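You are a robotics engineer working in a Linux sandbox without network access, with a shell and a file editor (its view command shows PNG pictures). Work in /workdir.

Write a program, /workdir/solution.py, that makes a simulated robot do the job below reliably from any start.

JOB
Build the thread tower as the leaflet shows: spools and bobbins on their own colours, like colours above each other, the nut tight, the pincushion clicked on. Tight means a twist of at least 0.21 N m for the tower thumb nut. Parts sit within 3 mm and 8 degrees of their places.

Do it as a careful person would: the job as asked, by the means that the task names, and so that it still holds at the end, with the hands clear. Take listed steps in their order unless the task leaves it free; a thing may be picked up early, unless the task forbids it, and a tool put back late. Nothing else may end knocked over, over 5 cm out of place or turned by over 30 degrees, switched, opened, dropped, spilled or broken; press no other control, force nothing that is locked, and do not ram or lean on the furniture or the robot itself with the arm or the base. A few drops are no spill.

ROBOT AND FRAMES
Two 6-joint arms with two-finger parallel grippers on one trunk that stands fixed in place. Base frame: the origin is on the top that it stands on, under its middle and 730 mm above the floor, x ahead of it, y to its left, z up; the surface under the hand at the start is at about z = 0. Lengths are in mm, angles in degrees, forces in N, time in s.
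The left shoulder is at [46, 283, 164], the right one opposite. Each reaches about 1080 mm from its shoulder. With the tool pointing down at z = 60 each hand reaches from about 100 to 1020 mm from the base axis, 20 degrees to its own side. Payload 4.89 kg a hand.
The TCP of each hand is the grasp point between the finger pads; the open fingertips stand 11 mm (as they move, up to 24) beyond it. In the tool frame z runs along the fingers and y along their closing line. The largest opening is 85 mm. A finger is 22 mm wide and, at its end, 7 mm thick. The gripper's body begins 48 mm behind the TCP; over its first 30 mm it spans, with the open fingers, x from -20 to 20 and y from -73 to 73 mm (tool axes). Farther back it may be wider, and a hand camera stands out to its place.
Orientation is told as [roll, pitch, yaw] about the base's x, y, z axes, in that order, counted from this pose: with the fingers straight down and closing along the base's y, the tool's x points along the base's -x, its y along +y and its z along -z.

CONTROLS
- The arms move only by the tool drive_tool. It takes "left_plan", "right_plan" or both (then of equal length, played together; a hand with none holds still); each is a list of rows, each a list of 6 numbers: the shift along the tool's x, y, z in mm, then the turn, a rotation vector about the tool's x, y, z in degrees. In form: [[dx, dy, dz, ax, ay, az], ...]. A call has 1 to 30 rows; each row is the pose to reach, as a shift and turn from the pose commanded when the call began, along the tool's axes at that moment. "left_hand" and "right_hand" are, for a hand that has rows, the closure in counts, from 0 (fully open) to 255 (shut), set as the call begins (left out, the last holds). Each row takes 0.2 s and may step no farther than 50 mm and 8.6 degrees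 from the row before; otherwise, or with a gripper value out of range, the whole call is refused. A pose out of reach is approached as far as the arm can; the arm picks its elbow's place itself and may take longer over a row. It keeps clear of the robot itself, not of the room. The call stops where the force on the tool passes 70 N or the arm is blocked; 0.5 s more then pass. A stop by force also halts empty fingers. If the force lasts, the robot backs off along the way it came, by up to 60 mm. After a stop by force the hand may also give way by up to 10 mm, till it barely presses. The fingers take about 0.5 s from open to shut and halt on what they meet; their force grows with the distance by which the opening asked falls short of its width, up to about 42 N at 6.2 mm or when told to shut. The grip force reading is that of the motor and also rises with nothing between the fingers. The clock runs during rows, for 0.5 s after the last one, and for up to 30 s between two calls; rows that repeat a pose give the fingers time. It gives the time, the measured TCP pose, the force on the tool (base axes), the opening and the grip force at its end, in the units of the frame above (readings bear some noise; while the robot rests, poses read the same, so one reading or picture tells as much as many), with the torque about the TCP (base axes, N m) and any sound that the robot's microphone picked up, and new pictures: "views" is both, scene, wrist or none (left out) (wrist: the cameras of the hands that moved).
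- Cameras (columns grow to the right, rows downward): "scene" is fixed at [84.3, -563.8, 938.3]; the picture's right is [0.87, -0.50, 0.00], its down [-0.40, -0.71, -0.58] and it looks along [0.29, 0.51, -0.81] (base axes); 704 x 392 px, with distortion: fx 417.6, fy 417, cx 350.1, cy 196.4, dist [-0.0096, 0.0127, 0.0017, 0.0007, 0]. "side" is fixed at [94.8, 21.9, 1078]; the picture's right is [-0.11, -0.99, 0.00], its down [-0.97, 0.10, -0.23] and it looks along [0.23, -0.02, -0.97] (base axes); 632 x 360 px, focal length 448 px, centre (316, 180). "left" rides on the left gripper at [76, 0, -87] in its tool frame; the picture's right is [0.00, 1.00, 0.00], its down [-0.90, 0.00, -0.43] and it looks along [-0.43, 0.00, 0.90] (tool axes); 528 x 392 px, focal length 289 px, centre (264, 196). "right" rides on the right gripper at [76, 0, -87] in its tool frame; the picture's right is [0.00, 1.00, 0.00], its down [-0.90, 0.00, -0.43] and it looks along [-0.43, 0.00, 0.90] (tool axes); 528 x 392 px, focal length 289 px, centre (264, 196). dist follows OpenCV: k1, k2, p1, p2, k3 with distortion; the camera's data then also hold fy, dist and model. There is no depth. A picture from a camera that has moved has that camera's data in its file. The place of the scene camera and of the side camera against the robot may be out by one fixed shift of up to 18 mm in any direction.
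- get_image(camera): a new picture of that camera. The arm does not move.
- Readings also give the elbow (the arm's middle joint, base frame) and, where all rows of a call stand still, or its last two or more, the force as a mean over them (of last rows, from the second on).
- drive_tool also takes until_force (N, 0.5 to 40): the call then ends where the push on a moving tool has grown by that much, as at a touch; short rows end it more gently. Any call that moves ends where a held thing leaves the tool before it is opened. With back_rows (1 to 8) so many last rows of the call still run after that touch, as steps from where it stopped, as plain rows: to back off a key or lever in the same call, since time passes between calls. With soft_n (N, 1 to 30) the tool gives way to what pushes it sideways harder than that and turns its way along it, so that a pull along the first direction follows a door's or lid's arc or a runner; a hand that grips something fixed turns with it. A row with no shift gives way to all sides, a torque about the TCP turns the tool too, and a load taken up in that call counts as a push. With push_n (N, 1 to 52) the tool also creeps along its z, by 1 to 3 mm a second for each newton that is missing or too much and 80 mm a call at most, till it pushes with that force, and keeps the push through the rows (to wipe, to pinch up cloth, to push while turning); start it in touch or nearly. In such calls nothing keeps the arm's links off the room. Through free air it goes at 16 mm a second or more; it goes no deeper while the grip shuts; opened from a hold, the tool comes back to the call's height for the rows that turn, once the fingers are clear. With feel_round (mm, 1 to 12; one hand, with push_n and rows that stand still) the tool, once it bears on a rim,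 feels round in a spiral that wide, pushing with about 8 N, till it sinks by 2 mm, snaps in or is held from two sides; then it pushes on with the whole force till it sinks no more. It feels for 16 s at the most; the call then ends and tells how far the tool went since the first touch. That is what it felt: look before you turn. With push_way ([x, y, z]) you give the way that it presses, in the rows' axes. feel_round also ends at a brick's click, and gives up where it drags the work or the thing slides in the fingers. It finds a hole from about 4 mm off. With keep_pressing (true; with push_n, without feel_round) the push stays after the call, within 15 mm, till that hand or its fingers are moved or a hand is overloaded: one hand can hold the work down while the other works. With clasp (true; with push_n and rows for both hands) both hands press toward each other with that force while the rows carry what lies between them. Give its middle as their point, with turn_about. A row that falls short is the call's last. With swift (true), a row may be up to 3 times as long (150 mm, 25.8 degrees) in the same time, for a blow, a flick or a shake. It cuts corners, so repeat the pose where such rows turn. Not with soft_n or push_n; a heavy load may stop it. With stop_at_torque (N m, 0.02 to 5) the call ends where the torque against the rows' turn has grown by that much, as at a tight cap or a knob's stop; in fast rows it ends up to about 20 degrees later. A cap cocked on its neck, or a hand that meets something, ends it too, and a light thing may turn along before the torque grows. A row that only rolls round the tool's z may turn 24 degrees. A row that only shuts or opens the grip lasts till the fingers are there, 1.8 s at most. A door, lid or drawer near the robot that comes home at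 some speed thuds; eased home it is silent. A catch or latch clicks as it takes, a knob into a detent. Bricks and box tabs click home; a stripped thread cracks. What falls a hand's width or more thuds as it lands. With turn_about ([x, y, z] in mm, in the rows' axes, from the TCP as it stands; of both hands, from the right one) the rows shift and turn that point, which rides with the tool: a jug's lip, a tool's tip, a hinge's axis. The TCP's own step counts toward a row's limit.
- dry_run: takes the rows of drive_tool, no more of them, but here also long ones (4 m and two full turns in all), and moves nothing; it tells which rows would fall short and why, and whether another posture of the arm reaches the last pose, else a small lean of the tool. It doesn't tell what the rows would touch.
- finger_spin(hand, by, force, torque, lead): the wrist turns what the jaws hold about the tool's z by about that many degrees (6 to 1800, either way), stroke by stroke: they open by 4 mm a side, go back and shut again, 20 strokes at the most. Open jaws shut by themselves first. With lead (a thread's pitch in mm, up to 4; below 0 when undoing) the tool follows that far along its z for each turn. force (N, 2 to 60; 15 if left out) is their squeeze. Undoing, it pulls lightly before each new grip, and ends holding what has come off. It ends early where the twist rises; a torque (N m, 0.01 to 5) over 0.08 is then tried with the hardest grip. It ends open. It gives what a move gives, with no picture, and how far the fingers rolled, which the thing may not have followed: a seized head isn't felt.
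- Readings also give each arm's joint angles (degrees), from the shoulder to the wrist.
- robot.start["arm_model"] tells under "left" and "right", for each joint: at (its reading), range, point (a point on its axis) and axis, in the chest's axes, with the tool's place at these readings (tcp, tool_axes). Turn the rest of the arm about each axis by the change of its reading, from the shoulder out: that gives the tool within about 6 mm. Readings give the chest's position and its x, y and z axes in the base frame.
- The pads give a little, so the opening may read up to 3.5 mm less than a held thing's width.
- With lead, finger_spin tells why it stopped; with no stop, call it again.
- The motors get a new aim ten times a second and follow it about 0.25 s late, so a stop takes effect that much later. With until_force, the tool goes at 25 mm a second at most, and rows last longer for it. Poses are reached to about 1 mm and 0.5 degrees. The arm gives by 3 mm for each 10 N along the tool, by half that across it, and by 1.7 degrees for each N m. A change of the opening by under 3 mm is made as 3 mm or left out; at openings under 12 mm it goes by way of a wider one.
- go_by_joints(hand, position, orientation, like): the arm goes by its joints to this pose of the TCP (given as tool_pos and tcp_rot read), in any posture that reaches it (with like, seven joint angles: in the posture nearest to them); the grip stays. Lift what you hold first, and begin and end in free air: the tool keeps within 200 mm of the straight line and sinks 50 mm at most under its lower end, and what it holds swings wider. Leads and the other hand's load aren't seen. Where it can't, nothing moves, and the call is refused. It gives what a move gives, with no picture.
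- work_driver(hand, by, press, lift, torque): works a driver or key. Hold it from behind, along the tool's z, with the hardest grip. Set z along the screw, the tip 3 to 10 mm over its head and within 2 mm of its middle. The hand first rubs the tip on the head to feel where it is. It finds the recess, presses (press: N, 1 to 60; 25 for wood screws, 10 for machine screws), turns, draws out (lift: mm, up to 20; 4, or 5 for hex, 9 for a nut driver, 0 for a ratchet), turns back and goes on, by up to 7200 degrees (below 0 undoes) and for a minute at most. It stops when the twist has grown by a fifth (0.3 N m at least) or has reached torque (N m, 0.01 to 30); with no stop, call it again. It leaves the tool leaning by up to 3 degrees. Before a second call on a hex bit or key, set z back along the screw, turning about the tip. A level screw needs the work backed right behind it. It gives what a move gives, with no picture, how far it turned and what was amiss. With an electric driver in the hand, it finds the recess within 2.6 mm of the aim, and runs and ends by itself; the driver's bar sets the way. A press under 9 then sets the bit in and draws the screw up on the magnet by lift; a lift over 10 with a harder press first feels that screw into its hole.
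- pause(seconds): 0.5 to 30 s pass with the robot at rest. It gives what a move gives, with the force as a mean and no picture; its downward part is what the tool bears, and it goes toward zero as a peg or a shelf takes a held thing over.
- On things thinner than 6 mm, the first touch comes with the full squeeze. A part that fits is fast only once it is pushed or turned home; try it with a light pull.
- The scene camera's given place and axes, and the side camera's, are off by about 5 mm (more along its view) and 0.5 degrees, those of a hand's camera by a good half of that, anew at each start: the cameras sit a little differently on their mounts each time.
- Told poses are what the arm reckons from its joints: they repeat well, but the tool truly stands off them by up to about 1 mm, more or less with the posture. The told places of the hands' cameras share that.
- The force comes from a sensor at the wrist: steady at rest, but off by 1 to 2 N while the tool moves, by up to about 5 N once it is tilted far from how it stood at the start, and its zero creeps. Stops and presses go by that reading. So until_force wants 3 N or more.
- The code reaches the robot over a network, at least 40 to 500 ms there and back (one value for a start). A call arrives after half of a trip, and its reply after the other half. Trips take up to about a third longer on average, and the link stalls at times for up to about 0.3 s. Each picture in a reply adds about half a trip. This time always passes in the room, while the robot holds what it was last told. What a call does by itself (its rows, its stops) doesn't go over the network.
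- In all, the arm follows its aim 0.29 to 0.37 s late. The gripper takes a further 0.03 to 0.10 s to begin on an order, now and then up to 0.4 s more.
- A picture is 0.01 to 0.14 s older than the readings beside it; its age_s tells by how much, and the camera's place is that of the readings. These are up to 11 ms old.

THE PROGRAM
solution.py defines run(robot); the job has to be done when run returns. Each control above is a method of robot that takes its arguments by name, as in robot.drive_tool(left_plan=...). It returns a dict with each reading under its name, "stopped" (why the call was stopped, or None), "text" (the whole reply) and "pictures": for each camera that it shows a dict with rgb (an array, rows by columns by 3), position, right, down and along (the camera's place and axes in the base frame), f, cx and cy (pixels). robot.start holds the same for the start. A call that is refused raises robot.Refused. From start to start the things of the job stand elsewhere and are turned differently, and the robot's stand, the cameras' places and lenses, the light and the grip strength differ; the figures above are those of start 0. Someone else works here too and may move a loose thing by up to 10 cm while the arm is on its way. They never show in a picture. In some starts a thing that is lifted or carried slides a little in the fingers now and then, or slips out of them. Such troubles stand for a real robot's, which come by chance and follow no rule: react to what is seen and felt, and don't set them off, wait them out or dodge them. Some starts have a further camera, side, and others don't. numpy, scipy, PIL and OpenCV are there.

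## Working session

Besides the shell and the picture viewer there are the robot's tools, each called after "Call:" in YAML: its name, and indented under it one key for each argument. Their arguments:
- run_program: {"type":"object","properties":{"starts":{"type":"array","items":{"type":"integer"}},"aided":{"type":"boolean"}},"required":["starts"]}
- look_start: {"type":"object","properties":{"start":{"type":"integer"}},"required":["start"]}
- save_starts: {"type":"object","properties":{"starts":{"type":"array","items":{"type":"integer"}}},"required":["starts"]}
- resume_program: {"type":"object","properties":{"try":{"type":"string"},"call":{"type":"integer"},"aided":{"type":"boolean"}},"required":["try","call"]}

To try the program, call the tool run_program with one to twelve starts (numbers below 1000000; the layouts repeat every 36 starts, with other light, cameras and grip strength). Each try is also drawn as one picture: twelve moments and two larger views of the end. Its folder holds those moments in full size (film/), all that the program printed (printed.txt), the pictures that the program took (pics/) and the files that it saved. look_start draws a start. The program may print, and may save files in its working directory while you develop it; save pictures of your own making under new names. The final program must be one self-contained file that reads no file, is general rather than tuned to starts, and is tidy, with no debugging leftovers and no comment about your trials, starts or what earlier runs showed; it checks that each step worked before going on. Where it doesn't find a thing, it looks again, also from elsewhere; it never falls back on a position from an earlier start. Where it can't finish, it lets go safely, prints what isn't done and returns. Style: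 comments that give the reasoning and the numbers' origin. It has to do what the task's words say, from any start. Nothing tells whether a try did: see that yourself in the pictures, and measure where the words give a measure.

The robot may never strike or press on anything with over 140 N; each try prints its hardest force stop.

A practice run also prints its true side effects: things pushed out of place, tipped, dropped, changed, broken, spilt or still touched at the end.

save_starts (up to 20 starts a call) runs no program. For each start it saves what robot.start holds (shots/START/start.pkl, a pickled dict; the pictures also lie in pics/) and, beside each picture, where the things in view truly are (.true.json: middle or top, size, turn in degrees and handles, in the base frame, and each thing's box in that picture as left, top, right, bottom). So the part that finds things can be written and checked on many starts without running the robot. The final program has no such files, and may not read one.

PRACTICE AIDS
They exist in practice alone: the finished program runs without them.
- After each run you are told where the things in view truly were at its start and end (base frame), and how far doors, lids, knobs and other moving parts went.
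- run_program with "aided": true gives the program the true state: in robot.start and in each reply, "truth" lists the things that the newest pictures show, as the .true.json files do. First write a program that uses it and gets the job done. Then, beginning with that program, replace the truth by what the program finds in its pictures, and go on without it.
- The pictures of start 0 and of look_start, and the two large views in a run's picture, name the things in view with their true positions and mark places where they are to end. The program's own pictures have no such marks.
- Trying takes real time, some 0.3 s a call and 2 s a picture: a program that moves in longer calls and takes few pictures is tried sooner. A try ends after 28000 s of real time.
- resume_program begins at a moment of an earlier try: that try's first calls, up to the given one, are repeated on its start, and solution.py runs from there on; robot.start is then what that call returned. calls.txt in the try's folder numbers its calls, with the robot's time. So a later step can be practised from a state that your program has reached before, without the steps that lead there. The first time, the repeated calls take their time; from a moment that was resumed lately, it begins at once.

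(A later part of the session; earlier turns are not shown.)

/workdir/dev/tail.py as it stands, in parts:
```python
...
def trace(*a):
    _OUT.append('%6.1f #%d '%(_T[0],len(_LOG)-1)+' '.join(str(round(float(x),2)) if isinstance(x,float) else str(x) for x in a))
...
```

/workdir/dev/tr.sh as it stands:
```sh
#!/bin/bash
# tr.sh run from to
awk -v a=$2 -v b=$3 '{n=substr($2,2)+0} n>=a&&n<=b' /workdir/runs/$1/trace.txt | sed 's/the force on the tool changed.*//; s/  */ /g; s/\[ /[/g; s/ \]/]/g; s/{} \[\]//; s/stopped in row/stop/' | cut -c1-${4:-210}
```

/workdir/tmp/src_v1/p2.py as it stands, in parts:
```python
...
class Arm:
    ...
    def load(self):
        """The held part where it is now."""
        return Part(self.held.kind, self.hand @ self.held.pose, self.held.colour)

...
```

```bash
cd /workdir && dev/tr.sh 016_start10 208 233 200; echo; dev/tr.sh 016_start2 256 266 200
```

```text
 393.7 #208 drive l [400. 400. 268. -100. -15.] 1 miss [1.03 1.16 0.85] F [-0.6, 0.0, -0.3] w 85.3 
 393.7 #209 grasp bobbin tier 2.16 [413.18 -381.43 33.39 100. 30.] [317.22 -30.93 112.39 105.58 30.]
 396.7 #210 drive r [413.18 -381.43 80.89 100. 30.] 7 miss [-0.29 -0.51 0.04] F [-0.4, -2.3, -1.3] w 47.3 {'right_hand': 114} []
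 397.8 #211 drive r [413.33 -381.31 80.82 100.04 29.88] 1 miss [-0.35 -0.26 0.06] F [-0.4, -2.3, -1.4] w 47.3 {'views': 'wrist'} []
 397.8 #211 hover bobbin tier True [0.45 0.11 0.] -0.0 q 0.80 shown 0.74
 401.0 #212 drive r [413.63 -381.31 33.39 100. 30.] 10 miss [-0.25 -0.36 -0.05] F [-0.2, -1.9, -1.6] w 47.3 {'until_force': 8} []
 402.8 #213 drive r [413.74 -381.22 33.37 100.05 30.03] 1 miss [-0.15 -0.35 -0.25] F [0.2, -1.4, -1.5] w 33.1 {'right_hand': 255} []
 405.5 #215 drive r [413.83 -381.13 226.54 100.08 30.05] 7 miss [0.49 0.25 -0.15] F [-0.2, -1.9, -3.1] w 33.1 
 409.0 #216 drive r [317.18 -30.62 226.54 105.75 30.1] 13 miss [0.52 -0.91 -1.07] F [0.0, -2.6, -2.4] w 33.1 
 410.2 #217 drive r [317.18 -30.62 226.52 105.75 30.1] 1 miss [0.76 -1. -0.6] F [0.4, -2.6, -2.6] w 33.1 
 411.4 #218 drive r [317.5 -30.63 226.78 105.73 30.04] 1 miss [0.53 -0.69 -0.42] F [0.3, -2.5, -2.0] w 33.1 {'views': 'wrist'} []
 411.4 #218 hold bobbin tier [-0.64 -1.42 0.] [-0. -0. -0.37] q 0.82 shown 0.68 TRUE [-1. 0.6 0.1] tilt 0 dyaw -0.5
 411.4 #218 hold bobbin tier [-0.69 -1.38 1.11] [-0. 0.15 -0.37] q 0.90 shown 0.68 TRUE [-1. 0.6 0.1] tilt 0 dyaw -0.5
 412.7 #219 drive l [400.38 400.15 267.68 -100. -15.09] 1 miss [0.25 1.02 1.04] F [-0.7, 0.1, -0.1] w 85.3 {'views': 'wrist'} []
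 412.7 #219 tower [-0.2 1.01 -0.38] -0.06 q 0.76 shown 0.76 TRUE [-1. -2.1 0.4] tilt 0 dyaw -0.4
 412.7 #219 storey base [0. 0. 0.] -0.04 q 0.76 shown 0.79 TRUE [-1. -2.1 0.] tilt 0 dyaw -0.4
 414.1 #220 drive r [315.43 -29.39 218.52 106.02 30.1] 1 miss [0.14 -0.35 -0.26] F [-0.2, -2.4, -2.5] w 33.1 
 417.3 #221 drive r [315.48 -29.37 164.06 105.97 30.07] 14 miss [8.39 -0.08 -13.8] F [-0.2, -2.2, -2.8] w 33.1 {'until_force': 4} ['stop 12 (right hand): 
 417.3 #221 thread 67.66
 419.1 #222 drive r [315.64 -29.63 180.19 105.7 29.8] 4 miss [-5.95 0.15 10.53] F [-0.2, -3.4, -0.7] w 33.1 {'push_n': 8} []
 419.1 #222 pushed [0.08 -0.42 55.61 -359.92 0.1]
 420.9 #223 drive r [315.51 -29.82 168.34 106.1 30.2] 4 miss [-1.52 0.47 2.71] F [-0.5, -3.1, 1.7] w 33.1 {'push_n': 8} []
 420.9 #223 pushed [-0.31 -0.61 52.72 -359.82 0.2]
 429.6 #224 drive r [315.12 -30.01 164.73 106.2 30.3] 4 miss [-26.29 -0.27 45.78] F [0.0, -2.1, -0.6] w 32.8 {'push_n': 8, 'feel_round': 4} ['the right tool went since the first touch: [0.2, -0.2, -52
 429.6 #224 felt [-0.04 -0.93 -0.59 -360.27 0.1]
 431.4 #225 drive r [315.39 -30.32 111.93 105.75 30.2] 1 miss [-0.11 0.02 -0.06] F [-0.3, -2.1, -1.5] w 47.3 {'right_hand': 114} []
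 433.1 #226 drive r [315.39 -30.27 159.43 105.75 30.25] 4 miss [0.24 0.53 0.02] F [0.2, -2.3, -2.1] w 47.6 
 434.2 #227 drive r [315.26 -30.38 159.47 105.77 30.27] 1 miss [0.13 0.28 0.11] F [0.3, -2.3, -2.0] w 47.6 {'views': 'wrist'} []
 438.5 #229 drive r [307.52 -29.92 221.92 -0. 0.] 14 miss [0.02 -0.18 0.22] F [0.4, -0.3, -0.5] w 85.3 {'right_hand': 0} []
 439.7 #230 drive r [307.5 -29.96 221.86 -0. 0.03] 1 miss [0.11 -0.04 0.26] F [0.6, -0.3, -0.9] w 85.3 {'views': 'wrist'} []
 443.6 #232 drive r [317.02 -39.42 221.92 90. 0.] 12 miss [-0.32 -0.38 0.12] F [0.4, -0.3, -0.5] w 85.3 {'right_hand': 0} []
 444.7 #233 drive r [317.13 -39.33 221.89 90.06 0.03] 1 miss [-0.23 -0.27 0.09] F [0.5, -0.2, -0.3] w 85.3 {'views': 'wrist'} []
 444.7 #233 seat bobbin tier [0.05 -1.7 0.34] -2.69 q 0.92 shown 1.85 TRUE [-1. -2.1 0.] tilt 0 dyaw -3.1 rel -3.0

 431.0 #256 drive r [307.43 -28.22 163.81 102.88 30.2] 14 miss [0.35 0.09 0.3] F [-0.1, -4.3, -0.4] w 33.2 {'until_force': 4} []
 432.2 #257 drive r [307.44 -28.26 109.43 102.88 30.2] 14 miss [26.11 0.02 -43.81] F [-0.6, -1.0, -2.8] w 33.2 {'until_force': 4} ['stop 3 (right hand): 
 432.2 #257 thread 47.99
 433.8 #258 drive r [307.54 -28.77 160.42 102.9 30.1] 4 miss [-4.83 -0.12 8.18] F [0.3, -4.5, -0.2] w 33.2 {'push_n': 8} []
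 433.8 #258 pushed [0.21 -0.44 38.51 -359.98 0.1]
 435.4 #259 drive r [307.65 -28.7 151. 102.9 30.3] 4 miss [-4.74 0.16 8.65] F [0.5, -4.4, -0.1] w 33.2 {'push_n': 8} []
 435.4 #259 pushed [0.11 -0.74 28.71 -359.98 0.1]
 437.0 #260 drive r [307.55 -29. 141.17 102.9 30.3] 4 miss [-4.69 -0.02 7.83] F [0.2, -4.9, 0.2] w 33.2 {'push_n': 8} []
 437.0 #260 pushed [0.11 -0.64 19.61 -359.98 0.1]
 438.6 #261 drive r [307.55 -28.9 131.98 102.9 30.3] 4 miss [-3.69 0.05 5.88] F [0.1, -4.7, -0.4] w 33.2 {'push_n': 8} []
 438.6 #261 pushed [0.01 -0.44 12.61 -359.98 0.1]
 440.2 #262 drive r [307.45 -28.7 125.16 102.9 30.3] 4 miss [-4.92 0.02 8.61] F [0.5, -4.2, -0.4] w 33.2 {'push_n': 8} []
 440.2 #262 pushed [0.01 -0.54 2.81 -359.98 0.1]
 441.8 #263 drive r [307.45 -28.8 115.36 102.9 30.3] 1 miss [-0.13 0.02 0.41] F [-1.3, -1.2, -1.6] w 47.2 {'right_hand': 114} []
 443.4 #264 drive r [307.45 -28.84 162.64 102.9 30.25] 4 miss [-0.71 0.15 -0.17] F [-1.1, -1.1, -2.2] w 47.2 
 444.4 #265 drive r [307.35 -28.62 162.57 102.9 30.23] 1 miss [-0.61 0.08 -0.08] F [-1.1, -1.2, -2.2] w 47.2 {'views': 'wrist'} []
```

```bash
cd /workdir && grep -h -E " spin | nut " runs/01[568]_*/trace.txt | grep -v -E "grasp|hover|hold|stock" | sed 's/  */ /g' | cut -c1-330 | head -32; cat dev/basemove.py; python3 - <<'E'
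import pickle
L=pickle.load(open('/workdir/runs/016_start10/log.pkl','rb'))
for n,k,o in L:
    if n=='finger_spin': print(k,o['stopped'],[x for x in o if not x.startswith(('left','right','chest'))]); print([l for l in o['text'].split('\n') if not l.startswith(('left','right','chest'))])
E
```

```text
 643.0 #362 seat thumb nut [ 0.9 -1.14 1.45] 0.0 q 0.83 shown 0.73
 713.7 #366 spin [ 319.79 -40.01 175.9 -110.61 -0.4 ] [0.03, -0.05, 0.0] ['fingers rolled: 1110.0', 'strokes: 7']
 776.5 #367 spin [ 319.85 -38.93 171.4 -109.9 0.4 ] [0.04, -0.03, -0.01] ['fingers rolled: 900.0', 'strokes: 6']
 801.9 #368 spin [319.49 -39.73 170.1 -48.1 0.3 ] [0.11, -0.01, -0.01] ['fingers rolled: 126.0', 'strokes: 3', 'stopped: the twist at the wrist rose to the torque asked for']
 801.9 #368 nut -10.4 the twist at the wrist rose to the torque asked for
 804.5 #370 seat thumb nut [-0.71 0.17 0.64] 0.0 q 0.63 shown 0.73
 757.1 #567 seat thumb nut [ 0.25 -0.18 1.16] 0.0 q 0.90 shown 0.73
 826.1 #571 spin [214.53 -25.71 176.4 -99.6 -0.4 ] [0.0, 0.01, 0.01] ['fingers rolled: 1110.0', 'strokes: 7']
 888.1 #572 spin [214.68 -26.03 172.6 -99.7 -0.1 ] [0.04, 0.04, 0.01] ['fingers rolled: 900.0', 'strokes: 6']
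 912.5 #573 spin [214.64 -25.65 171.5 -36.8 -0.3 ] [-0.01, 0.01, 0.02] ['fingers rolled: 129.0', 'strokes: 3', 'stopped: the twist at the wrist rose to the torque asked for']
 912.5 #573 nut -9.0 the twist at the wrist rose to the torque asked for
 915.1 #575 seat thumb nut [-1.1 -0.13 -1.7 ] 0.0 q 0.71 shown 0.73
 660.0 #385 seat thumb nut [-0.22 -1.9 2.65] 0.0 q 0.78 shown 0.73
 730.1 #389 spin [ 271.48 8.5 176.1 -102.1 -0. ] [-0.15, -0.04, 0.0] ['fingers rolled: 1110.0', 'strokes: 7']
 791.3 #390 spin [ 271.37 8.93 173.2 -102.2 0.7 ] [-0.02, 0.0, -0.01] ['fingers rolled: 900.0', 'strokes: 6']
 815.4 #391 spin [271.29 8.48 172.8 -41.01 0.6 ] [-0.07, 0.05, 0.02] ['fingers rolled: 130.0', 'strokes: 3', 'stopped: the twist at the wrist rose to the torque asked for']
 815.4 #391 nut -7.7 the twist at the wrist rose to the torque asked for
 817.7 #393 seat thumb nut [-0.47 0.22 0.17] 0.0 q 0.70 shown 0.73
 713.5 #386 seat thumb nut [ 0.29 -0.68 0.62] 0.0 q 0.85 shown 0.73 rel 
 783.0 #390 spin [ 315.66 -31.21 175.5 -110.5 0.5 ] [0.08, 0.06, 0.02] ['fingers rolled: 1110.0', 'strokes: 7']
 846.3 #391 spin [ 315.49 -31.66 171.7 -110.4 -0.1 ] [0.02, 0.08, 0.02] ['fingers rolled: 900.0', 'strokes: 6']
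 871.2 #392 spin [315.32 -31.56 170.2 -45.4 -0.6 ] [0.02, 0.11, 0.03] ['fingers rolled: 128.0', 'strokes: 3', 'stopped: the twist at the wrist rose to the torque asked for']
 871.2 #392 nut -10.3 the twist at the wrist rose to the torque asked for
 874.0 #394 seat thumb nut [-0.64 -0.03 0.38] 0.0 q 0.70 shown 0.73 rel 
 715.6 #427 seat thumb nut [-0.31 -0.83 3.01] 0.0 q 0.75 shown 0.73 rel 
 787.1 #431 spin [ 307.73 -30.49 177.2 -108.3 0.1 ] [0.14, -0.08, 0.0] ['fingers rolled: 1110.0', 'strokes: 7']
 849.9 #432 spin [ 307.33 -30.82 173.3 -108.1 0.4 ] [0.16, 0.0, 0.02] ['fingers rolled: 900.0', 'strokes: 6']
 874.2 #433 spin [307.44 -30.88 172.6 -46. 0.6 ] [0.16, -0.05, 0.01] ['fingers rolled: 127.0', 'strokes: 3', 'stopped: the twist at the wrist rose to the torque asked for']
 874.2 #433 nut -7.9 the twist at the wrist rose to the torque asked for
 876.6 #435 seat thumb nut [-0.53 0.39 0.54] 0.0 q 0.67 shown 0.73 rel 
 841.8 #445 seat thumb nut [ 0.76 -0.73 0.85] 0.0 q 0.90 shown 0.73 rel 
 911.0 #449 spin [ 309.15 70.25 177.4 -100.9 0.2 ] [0.03, 0.0, -0.01] ['fingers rolled: 1110.0', 'strokes: 7']
import pickle,sys,numpy as np
for d in sys.argv[1:]:
    L=pickle.load(open(f'runs/{d}/log.pkl','rb')); last=None
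    for i,(n,k,o) in enumerate(L):
        if isinstance(o,dict) and o.get('truth'):
            t=o['truth']
            if isinstance(t,dict): t=sum(t.values(),[])
            for x in t:
                if 'base' in x['name']:
                    cur=(tuple(x['centre']),x['yaw'])
                    if cur!=last: print(d,i,o['time'],cur); last=cur
                    break
{'hand': 'right', 'by': 1800, 'lead': 1.25, 'torque': 0.33} None ['stopped', 'text', 'time', 'fingers rolled', 'strokes', 'pictures']
['time: 783.0', 'fingers rolled: 1110.0', 'strokes: 7']
{'hand': 'right', 'by': 1800, 'lead': 1.25, 'torque': 0.33} None ['stopped', 'text', 'time', 'fingers rolled', 'strokes', 'pictures']
['time: 846.3', 'fingers rolled: 900.0', 'strokes: 6']
{'hand': 'right', 'by': 1800, 'lead': 1.25, 'torque': 0.33} the twist at the wrist rose to the torque asked for ['stopped', 'text', 'time', 'fingers rolled', 'strokes', 'pictures']
['time: 871.2', 'fingers rolled: 128.0', 'strokes: 3', 'stopped: the twist at the wrist rose to the torque asked for']
```

```bash
cd /workdir && grep -h -A1 " dry " runs/01[678]_*/trace.txt | grep -v -E "drive|^--" | sed 's/  */ /g' | cut -c1-330 | awk 'NR%4==1' | head -30; grep -c " dry " runs/01[678]_*/trace.txt | tr '\n' ' '
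```

```text
 968.7 #503 dry [ 270.83 -424.3 220.5 -195. 0. ] right hand would fall short: row 3, 4, 5, 6 (row 3: the arm would meet the robot's body; short by 4.0 mm and 26.0 degrees; another posture of the arm reaches the last pose)
1155.6 #614 dry [ 269.65 -426.07 220.5 -195. 0. ] right hand would fall short: row 3, 4, 5, 6 (row 3: the arm would meet the robot's body; short by 4.0 mm and 25.0 degrees; another posture of the arm reaches the last pose)
 587.9 #378 dry [ 250.08 -429.55 24.54 95. -20. ] right hand would fall short: row 3, 4, 5 (row 3: the arm would meet the robot's body; short by 26.0 mm and 0.0 degrees; no clear posture reaches the last pose from here; it does with the tool turned by [-11.0, 9.0, 4.0] degrees about the base axes)
 587.9 #382 dry [ 250.08 -429.55 24.54 100. -20. ] right hand would fall short: row 3, 4 (row 3: the arm would meet the robot's body; short by 6.0 mm and 0.0 degrees; no clear posture reaches the last pose from here; it does with the tool turned by [-12.0, 8.0, 4.0] degrees about the base axes)
 587.9 #386 dry [ 250.08 -429.55 25.39 90. -30. ] right hand would fall short: row 3, 4 (row 3: the arm would meet the robot's body; short by 35.0 mm and 0.0 degrees; no clear posture reaches the last pose from here; it does with the tool turned by [-11.0, 9.0, 5.0] degrees about the base axes)
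 587.9 #390 dry [ 250.08 -429.55 25.39 95. -30. ] right hand would fall short: row 3, 4 (row 3: the arm would meet the robot's body; short by 4.0 mm and 0.0 degrees; no clear posture reaches the last pose from here; it does with the tool turned by [-11.0, 8.0, 5.0] degrees about the base axes)
 587.9 #394 dry [ 250.08 -429.55 25.64 85. -35. ] right hand would fall short: row 3, 4 (row 3: the arm would meet the robot's body; short by 59.0 mm and 0.0 degrees; no clear posture reaches the last pose from here; it does with the tool turned by [-10.0, 10.0, 6.0] degrees about the base axes)
 587.9 #398 grasp thumb nut 4.7 [ 250.08 -429.55 25.76 75. 45. ] [214.05 -36.8 184.76 75.14 45. ]
 670.4 #456 dry [ 249.99 -430.65 24.54 95. -20. ] right hand would fall short: row 3, 4 (row 3: the arm would meet the robot's body; short by 9.0 mm and 0.0 degrees; no clear posture reaches the last pose from here; it does with the tool turned by [-11.0, 9.0, 4.0] degrees about the base axes)
 670.4 #460 dry [ 249.99 -430.65 24.54 100. -20. ] right hand would fall short: row 1, 2 (row 1: the arm would meet the robot's body; short by 18.0 mm and 2.0 degrees; no clear posture reaches the last pose from here; it does with the tool turned by [-12.0, 8.0, 4.0] degrees about the base axes)
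 670.4 #464 dry [ 249.99 -430.65 24.54 100. -20. ] right hand would fall short: row 4, 5, 6 (row 4: the arm would meet the robot's body; short by 8.0 mm and 0.0 degrees; no clear posture reaches the last pose from here; it does with the tool turned by [-12.0, 8.0, 4.0] degrees about the base axes)
 670.4 #468 dry [ 249.99 -430.65 25.39 90. -30. ] right hand would fall short: row 3, 4 (row 3: the arm would meet the robot's body; short by 14.0 mm and 0.0 degrees; no clear posture reaches the last pose from here; it does with the tool turned by [-11.0, 9.0, 5.0] degrees about the base axes)
 670.4 #472 dry [ 249.99 -430.65 25.39 95. -30. ] right hand would fall short: row 1, 2 (row 1: the arm would meet the robot's body; short by 21.0 mm and 4.0 degrees; no clear posture reaches the last pose from here; it does with the tool turned by [-11.0, 8.0, 5.0] degrees about the base axes)
 670.4 #476 dry [ 249.99 -430.65 25.39 95. -30. ] right hand would fall short: row 4, 5, 6 (row 4: the arm would meet the robot's body; short by 27.0 mm and 0.0 degrees; no clear posture reaches the last pose from here; it does with the tool turned by [-11.0, 8.0, 5.0] degrees about the base axes)
 670.4 #480 dry [ 249.99 -430.65 25.64 85. -35. ] right hand would fall short: row 4, 5 (row 4: the arm would meet the robot's body; short by 31.0 mm and 0.0 degrees; no clear posture reaches the last pose from here; it does with the tool turned by [-10.0, 10.0, 6.0] degrees about the base axes)
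 670.4 #484 dry [ 249.99 -430.65 25.76 75. 45. ] right hand would fall short: row 1, 2, 3 (row 1: the arm would meet the robot's body; short by 70.0 mm and 23.0 degrees; another posture of the arm reaches the last pose)
 757.1 #544 dry [ 250.12 -430.47 24.54 95. -20. ] right hand would fall short: row 3, 4 (row 3: the arm would meet the robot's body; short by 9.0 mm and 0.0 degrees; no clear posture reaches the last pose from here; it does with the tool turned by [-11.0, 9.0, 4.0] degrees about the base axes)
 757.1 #548 dry [ 250.12 -430.47 24.54 95. -20. ] right hand would fall short: row 3, 4, 5 (row 3: the arm would meet the robot's body; short by 17.0 mm and 0.0 degrees; no clear posture reaches the last pose from here; it does with the tool turned by [-11.0, 9.0, 4.0] degrees about the base axes)
 757.1 #552 dry [ 250.12 -430.47 24.54 100. -20. ] right hand would fall short: row 1, 2, 3 (row 1: the arm would meet the robot's body; short by 19.0 mm and 4.0 degrees; no clear posture reaches the last pose from here; it does with the tool turned by [-12.0, 8.0, 4.0] degrees about the base axes)
 757.1 #556 dry [ 250.12 -430.47 25.39 90. -30. ] right hand would fall short: row 3, 4 (row 3: the arm would meet the robot's body; short by 16.0 mm and 0.0 degrees; no clear posture reaches the last pose from here; it does with the tool turned by [-11.0, 9.0, 5.0] degrees about the base axes)
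 757.1 #560 dry [ 250.12 -430.47 25.39 85. -30. ] right hand would fall short: row 3, 4 (row 3: the arm would meet the robot's body; short by 30.0 mm and 0.0 degrees; no clear posture reaches the last pose from here; it does with the tool turned by [-10.0, 10.0, 5.0] degrees about the base axes)
 757.1 #564 dry [ 250.12 -430.47 25.39 95. -30. ] right hand would fall short: row 1, 2, 3 (row 1: the arm would meet the robot's body; short by 42.0 mm and 13.0 degrees; no clear posture reaches the last pose from here; it does with the tool turned by [-11.0, 8.0, 5.0] degrees about the base axes)
 757.1 #568 dry [ 250.12 -430.47 25.64 85. -35. ] right hand would fall short: row 4, 5 (row 4: the arm would meet the robot's body; short by 31.0 mm and 0.0 degrees; no clear posture reaches the last pose from here; it does with the tool turned by [-10.0, 10.0, 6.0] degrees about the base axes)
 757.1 #572 dry [ 250.12 -430.47 25.64 90. -35. ] right hand would fall short: row 3, 4 (row 3: the arm would meet the robot's body; short by 14.0 mm and 0.0 degrees; no clear posture reaches the last pose from here; it does with the tool turned by [-11.0, 9.0, 6.0] degrees about the base axes)
 841.8 #632 dry [ 250.12 -429.61 24.54 95. -20. ] right hand would fall short: row 1, 2 (row 1: the arm would meet the robot's body; short by 27.0 mm and 4.0 degrees; no clear posture reaches the last pose from here; it does with the tool turned by [-11.0, 9.0, 4.0] degrees about the base axes)
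 841.8 #636 dry [ 250.12 -429.61 24.54 95. -20. ] right hand would fall short: row 4, 5, 6 (row 4: the arm would meet the robot's body; short by 19.0 mm and 0.0 degrees; no clear posture reaches the last pose from here; it does with the tool turned by [-11.0, 9.0, 4.0] degrees about the base axes)
 841.8 #640 dry [ 250.12 -429.61 24.54 100. -20. ] right hand would fall short: row 3, 4 (row 3: the arm would meet the robot's body; short by 6.0 mm and 0.0 degrees; no clear posture reaches the last pose from here; it does with the tool turned by [-12.0, 8.0, 4.0] degrees about the base axes)
 841.8 #644 dry [ 250.12 -429.61 25.39 90. -30. ] right hand would fall short: row 1, 2 (row 1: the arm would meet the robot's body; short by 75.0 mm and 16.0 degrees; no clear posture reaches the last pose from here; it does with the tool turned by [-11.0, 9.0, 5.0] degrees about the base axes)
 841.8 #648 dry [ 250.12 -429.61 25.39 85. -30. ] right hand would fall short: row 3, 4 (row 3: the arm would meet the robot's body; short by 31.0 mm and 0.0 degrees; no clear posture reaches the last pose from here; it does with the tool turned by [-10.0, 10.0, 5.0] degrees about the base axes)
 841.8 #652 dry [ 250.12 -429.61 25.39 95. -30. ] right hand would fall short: row 3, 4 (row 3: the arm would meet the robot's body; short by 5.0 mm and 0.0 degrees; no clear posture reaches the last pose from here; it does with the tool turned by [-11.0, 8.0, 5.0] degrees about the base axes)
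runs/016_start1/trace.txt:0 runs/016_start10/trace.txt:0 runs/016_start11/trace.txt:0 runs/016_start12/trace.txt:6 runs/016_start13/trace.txt:0 runs/016_start2/trace.txt:0 runs/016_start4/trace.txt:0 runs/016_start5/trace.txt:0 runs/016_start6/trace.txt:0 runs/016_start7/trace.txt:0 runs/016_start8/trace.txt:118 runs/016_start9/trace.txt:0 runs/017_start0/trace.txt:8 runs/017_start10/trace.txt:24 runs/017_start2/trace.txt:7 runs/017_start5/trace.txt:0 runs/018_start10/trace.txt:6 
```

```bash
cd /workdir && cat > dev/stats.py <<'E'
import sys,re,glob,collections,numpy as np
def arrs(l): return [np.array(list(map(float,m.split()))) for m in re.findall(r'\[([-+\d\. e]+)\]',l)]
K=['spool','bobbin tier','bobbin','long','short','thimble tier','thimble','nut','pincushion']
for tag in sys.argv[1].split(','):
    D=collections.defaultdict(list)
    for f in sorted(sum((glob.glob(f'/workdir/runs/{a}*/trace.txt') for a in sys.argv[2:]),[])):
        last=''
        for l in open(f):
            w=l.split()
            if len(w)>2 and w[2]=='grasp': last=l
            if len(w)>2 and w[2]==tag and 'False' not in l:
                k=[x for x in K if x in (last if tag=='tower' else l)]
                m=re.search(r'q (-?[\d.]+) shown ([\d.]+)',l)
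                if k and m: a=arrs(l)[0]; D[k[0]].append((np.hypot(*a[:2]),a[2],float(m[1]),float(m[2])))
    for k in K:
        if D[k]:
            a=np.array(D[k]); print('%-6s%-13s n%3d'%(tag,k,len(a)),*('%s %s'%(n,'/'.join('%.2f'%v for v in np.percentile(c,[0,10,50,100]))) for n,c in zip(('xy','z','q','sh'),a.T)),sep='  ')
E
python3 dev/stats.py seat,hover,tower 015 016 018
```

```text
seat  spool         n 88  xy 0.02/0.18/0.44/1.16  z -1.94/-0.73/0.30/1.84  q 0.66/0.73/0.80/0.90  sh 1.00/1.00/1.00/1.00
seat  bobbin tier   n  8  xy 0.15/0.23/0.64/1.70  z -0.09/-0.03/0.13/0.83  q 0.91/0.91/0.94/0.95  sh 1.81/1.84/1.85/1.86
seat  bobbin        n 48  xy 0.05/0.17/0.45/0.87  z -1.88/-0.73/0.30/5.78  q 0.53/0.69/0.78/0.98  sh 0.33/0.67/0.67/0.67
seat  long          n 10  xy 0.15/0.21/0.39/1.09  z -0.21/-0.17/0.54/1.96  q 0.64/0.65/0.70/0.85  sh 0.55/0.55/0.55/0.55
seat  short         n  8  xy 0.17/0.19/0.40/1.12  z -0.29/-0.18/1.18/3.33  q 0.64/0.74/0.88/0.93  sh 0.62/0.62/0.66/0.70
seat  thimble tier  n 14  xy 0.15/0.21/0.54/1.04  z -1.67/-1.56/-1.40/-0.65  q 0.74/0.74/0.76/0.80  sh 1.29/1.29/1.85/1.85
seat  thimble       n 12  xy 0.14/0.15/0.38/1.22  z -8.39/-5.25/-0.26/0.19  q 0.55/0.61/0.81/0.94  sh 1.00/1.00/1.00/1.00
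seat  nut           n 12  xy 0.31/0.53/0.77/1.91  z -1.70/0.19/0.73/3.01  q 0.60/0.63/0.73/0.90  sh 0.73/0.73/0.73/0.73
seat  pincushion    n  3  xy 0.14/0.19/0.40/0.72  z -0.64/-0.46/0.28/1.30  q 0.75/0.75/0.76/0.79  sh 1.00/1.00/1.00/1.00
hover spool         n 96  xy 0.06/0.18/0.47/1.64  z 0.00/0.00/0.00/0.00  q 0.06/0.77/0.83/0.91  sh 0.79/1.00/1.00/1.00
hover bobbin tier   n 20  xy 0.13/0.21/0.40/1.16  z 0.00/0.00/0.00/0.00  q 0.03/0.83/0.87/0.91  sh 0.74/0.75/0.79/0.83
hover bobbin        n 51  xy 0.02/0.16/0.49/2.22  z 0.00/0.00/0.00/0.00  q 0.70/0.77/0.93/0.98  sh 1.00/1.00/1.00/1.00
hover long          n 26  xy 0.16/0.19/0.50/1.58  z 0.00/0.00/0.00/0.00  q 0.47/0.78/0.82/0.88  sh 1.00/1.00/1.00/1.00
hover short         n  8  xy 0.27/0.27/0.34/1.56  z 0.00/0.00/0.00/0.00  q 0.62/0.74/0.88/0.94  sh 1.00/1.00/1.00/1.00
hover thimble tier  n  8  xy 0.30/0.48/0.78/1.70  z 0.00/0.00/0.00/0.00  q 0.69/0.70/0.74/0.78  sh 0.94/0.94/0.94/0.96
hover thimble       n 12  xy 0.03/0.24/0.55/1.28  z 0.00/0.00/0.00/0.00  q 0.51/0.65/0.84/0.94  sh 1.00/1.00/1.00/1.00
hover nut           n 14  xy 0.13/0.20/0.64/1.33  z 0.00/0.00/0.00/0.00  q 0.69/0.69/0.88/0.96  sh 1.00/1.00/1.00/1.00
hover pincushion    n  6  xy 0.31/0.42/0.78/1.50  z 0.00/0.00/0.00/0.00  q 0.75/0.77/0.81/0.84  sh 1.00/1.00/1.00/1.00
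tower spool         n 89  xy 0.04/0.15/0.41/1.39  z -0.42/-0.02/0.23/1.10  q 0.66/0.73/0.83/0.93  sh 0.28/0.42/0.57/0.85
tower bobbin tier   n 22  xy 0.00/0.01/0.22/3.53  z -0.48/-0.38/-0.16/0.18  q 0.00/0.07/0.74/0.79  sh 0.00/0.07/0.74/0.81
tower bobbin        n 49  xy 0.04/0.17/0.46/2.27  z -0.21/0.00/0.36/0.73  q 0.44/0.76/0.82/0.90  sh 0.18/0.23/0.29/0.48
tower long          n 25  xy 0.11/0.13/0.48/1.37  z -0.31/-0.23/0.07/0.67  q 0.78/0.81/0.84/0.87  sh 0.38/0.39/0.47/0.53
tower short         n  8  xy 0.14/0.18/0.39/0.91  z -0.03/0.10/0.22/0.62  q 0.70/0.73/0.80/0.82  sh 0.18/0.20/0.23/0.41
tower thimble tier  n 11  xy 0.24/0.41/0.70/1.95  z -0.40/-0.24/0.00/0.18  q 0.65/0.66/0.73/0.82  sh 0.20/0.21/0.22/0.54
tower thimble       n 12  xy 0.29/0.32/0.50/2.34  z -0.43/-0.10/0.11/0.54  q 0.55/0.64/0.71/0.80  sh 0.12/0.13/0.24/0.28
tower nut           n 54  xy 0.02/0.08/0.31/1.05  z -0.58/-0.15/0.06/0.50  q 0.61/0.73/0.75/0.81  sh 0.08/0.08/0.24/0.73
tower pincushion    n  7  xy 0.07/0.14/0.60/2.48  z -0.29/-0.23/-0.08/1.16  q 0.46/0.50/0.69/0.74  sh 0.16/0.18/0.22/0.23
```

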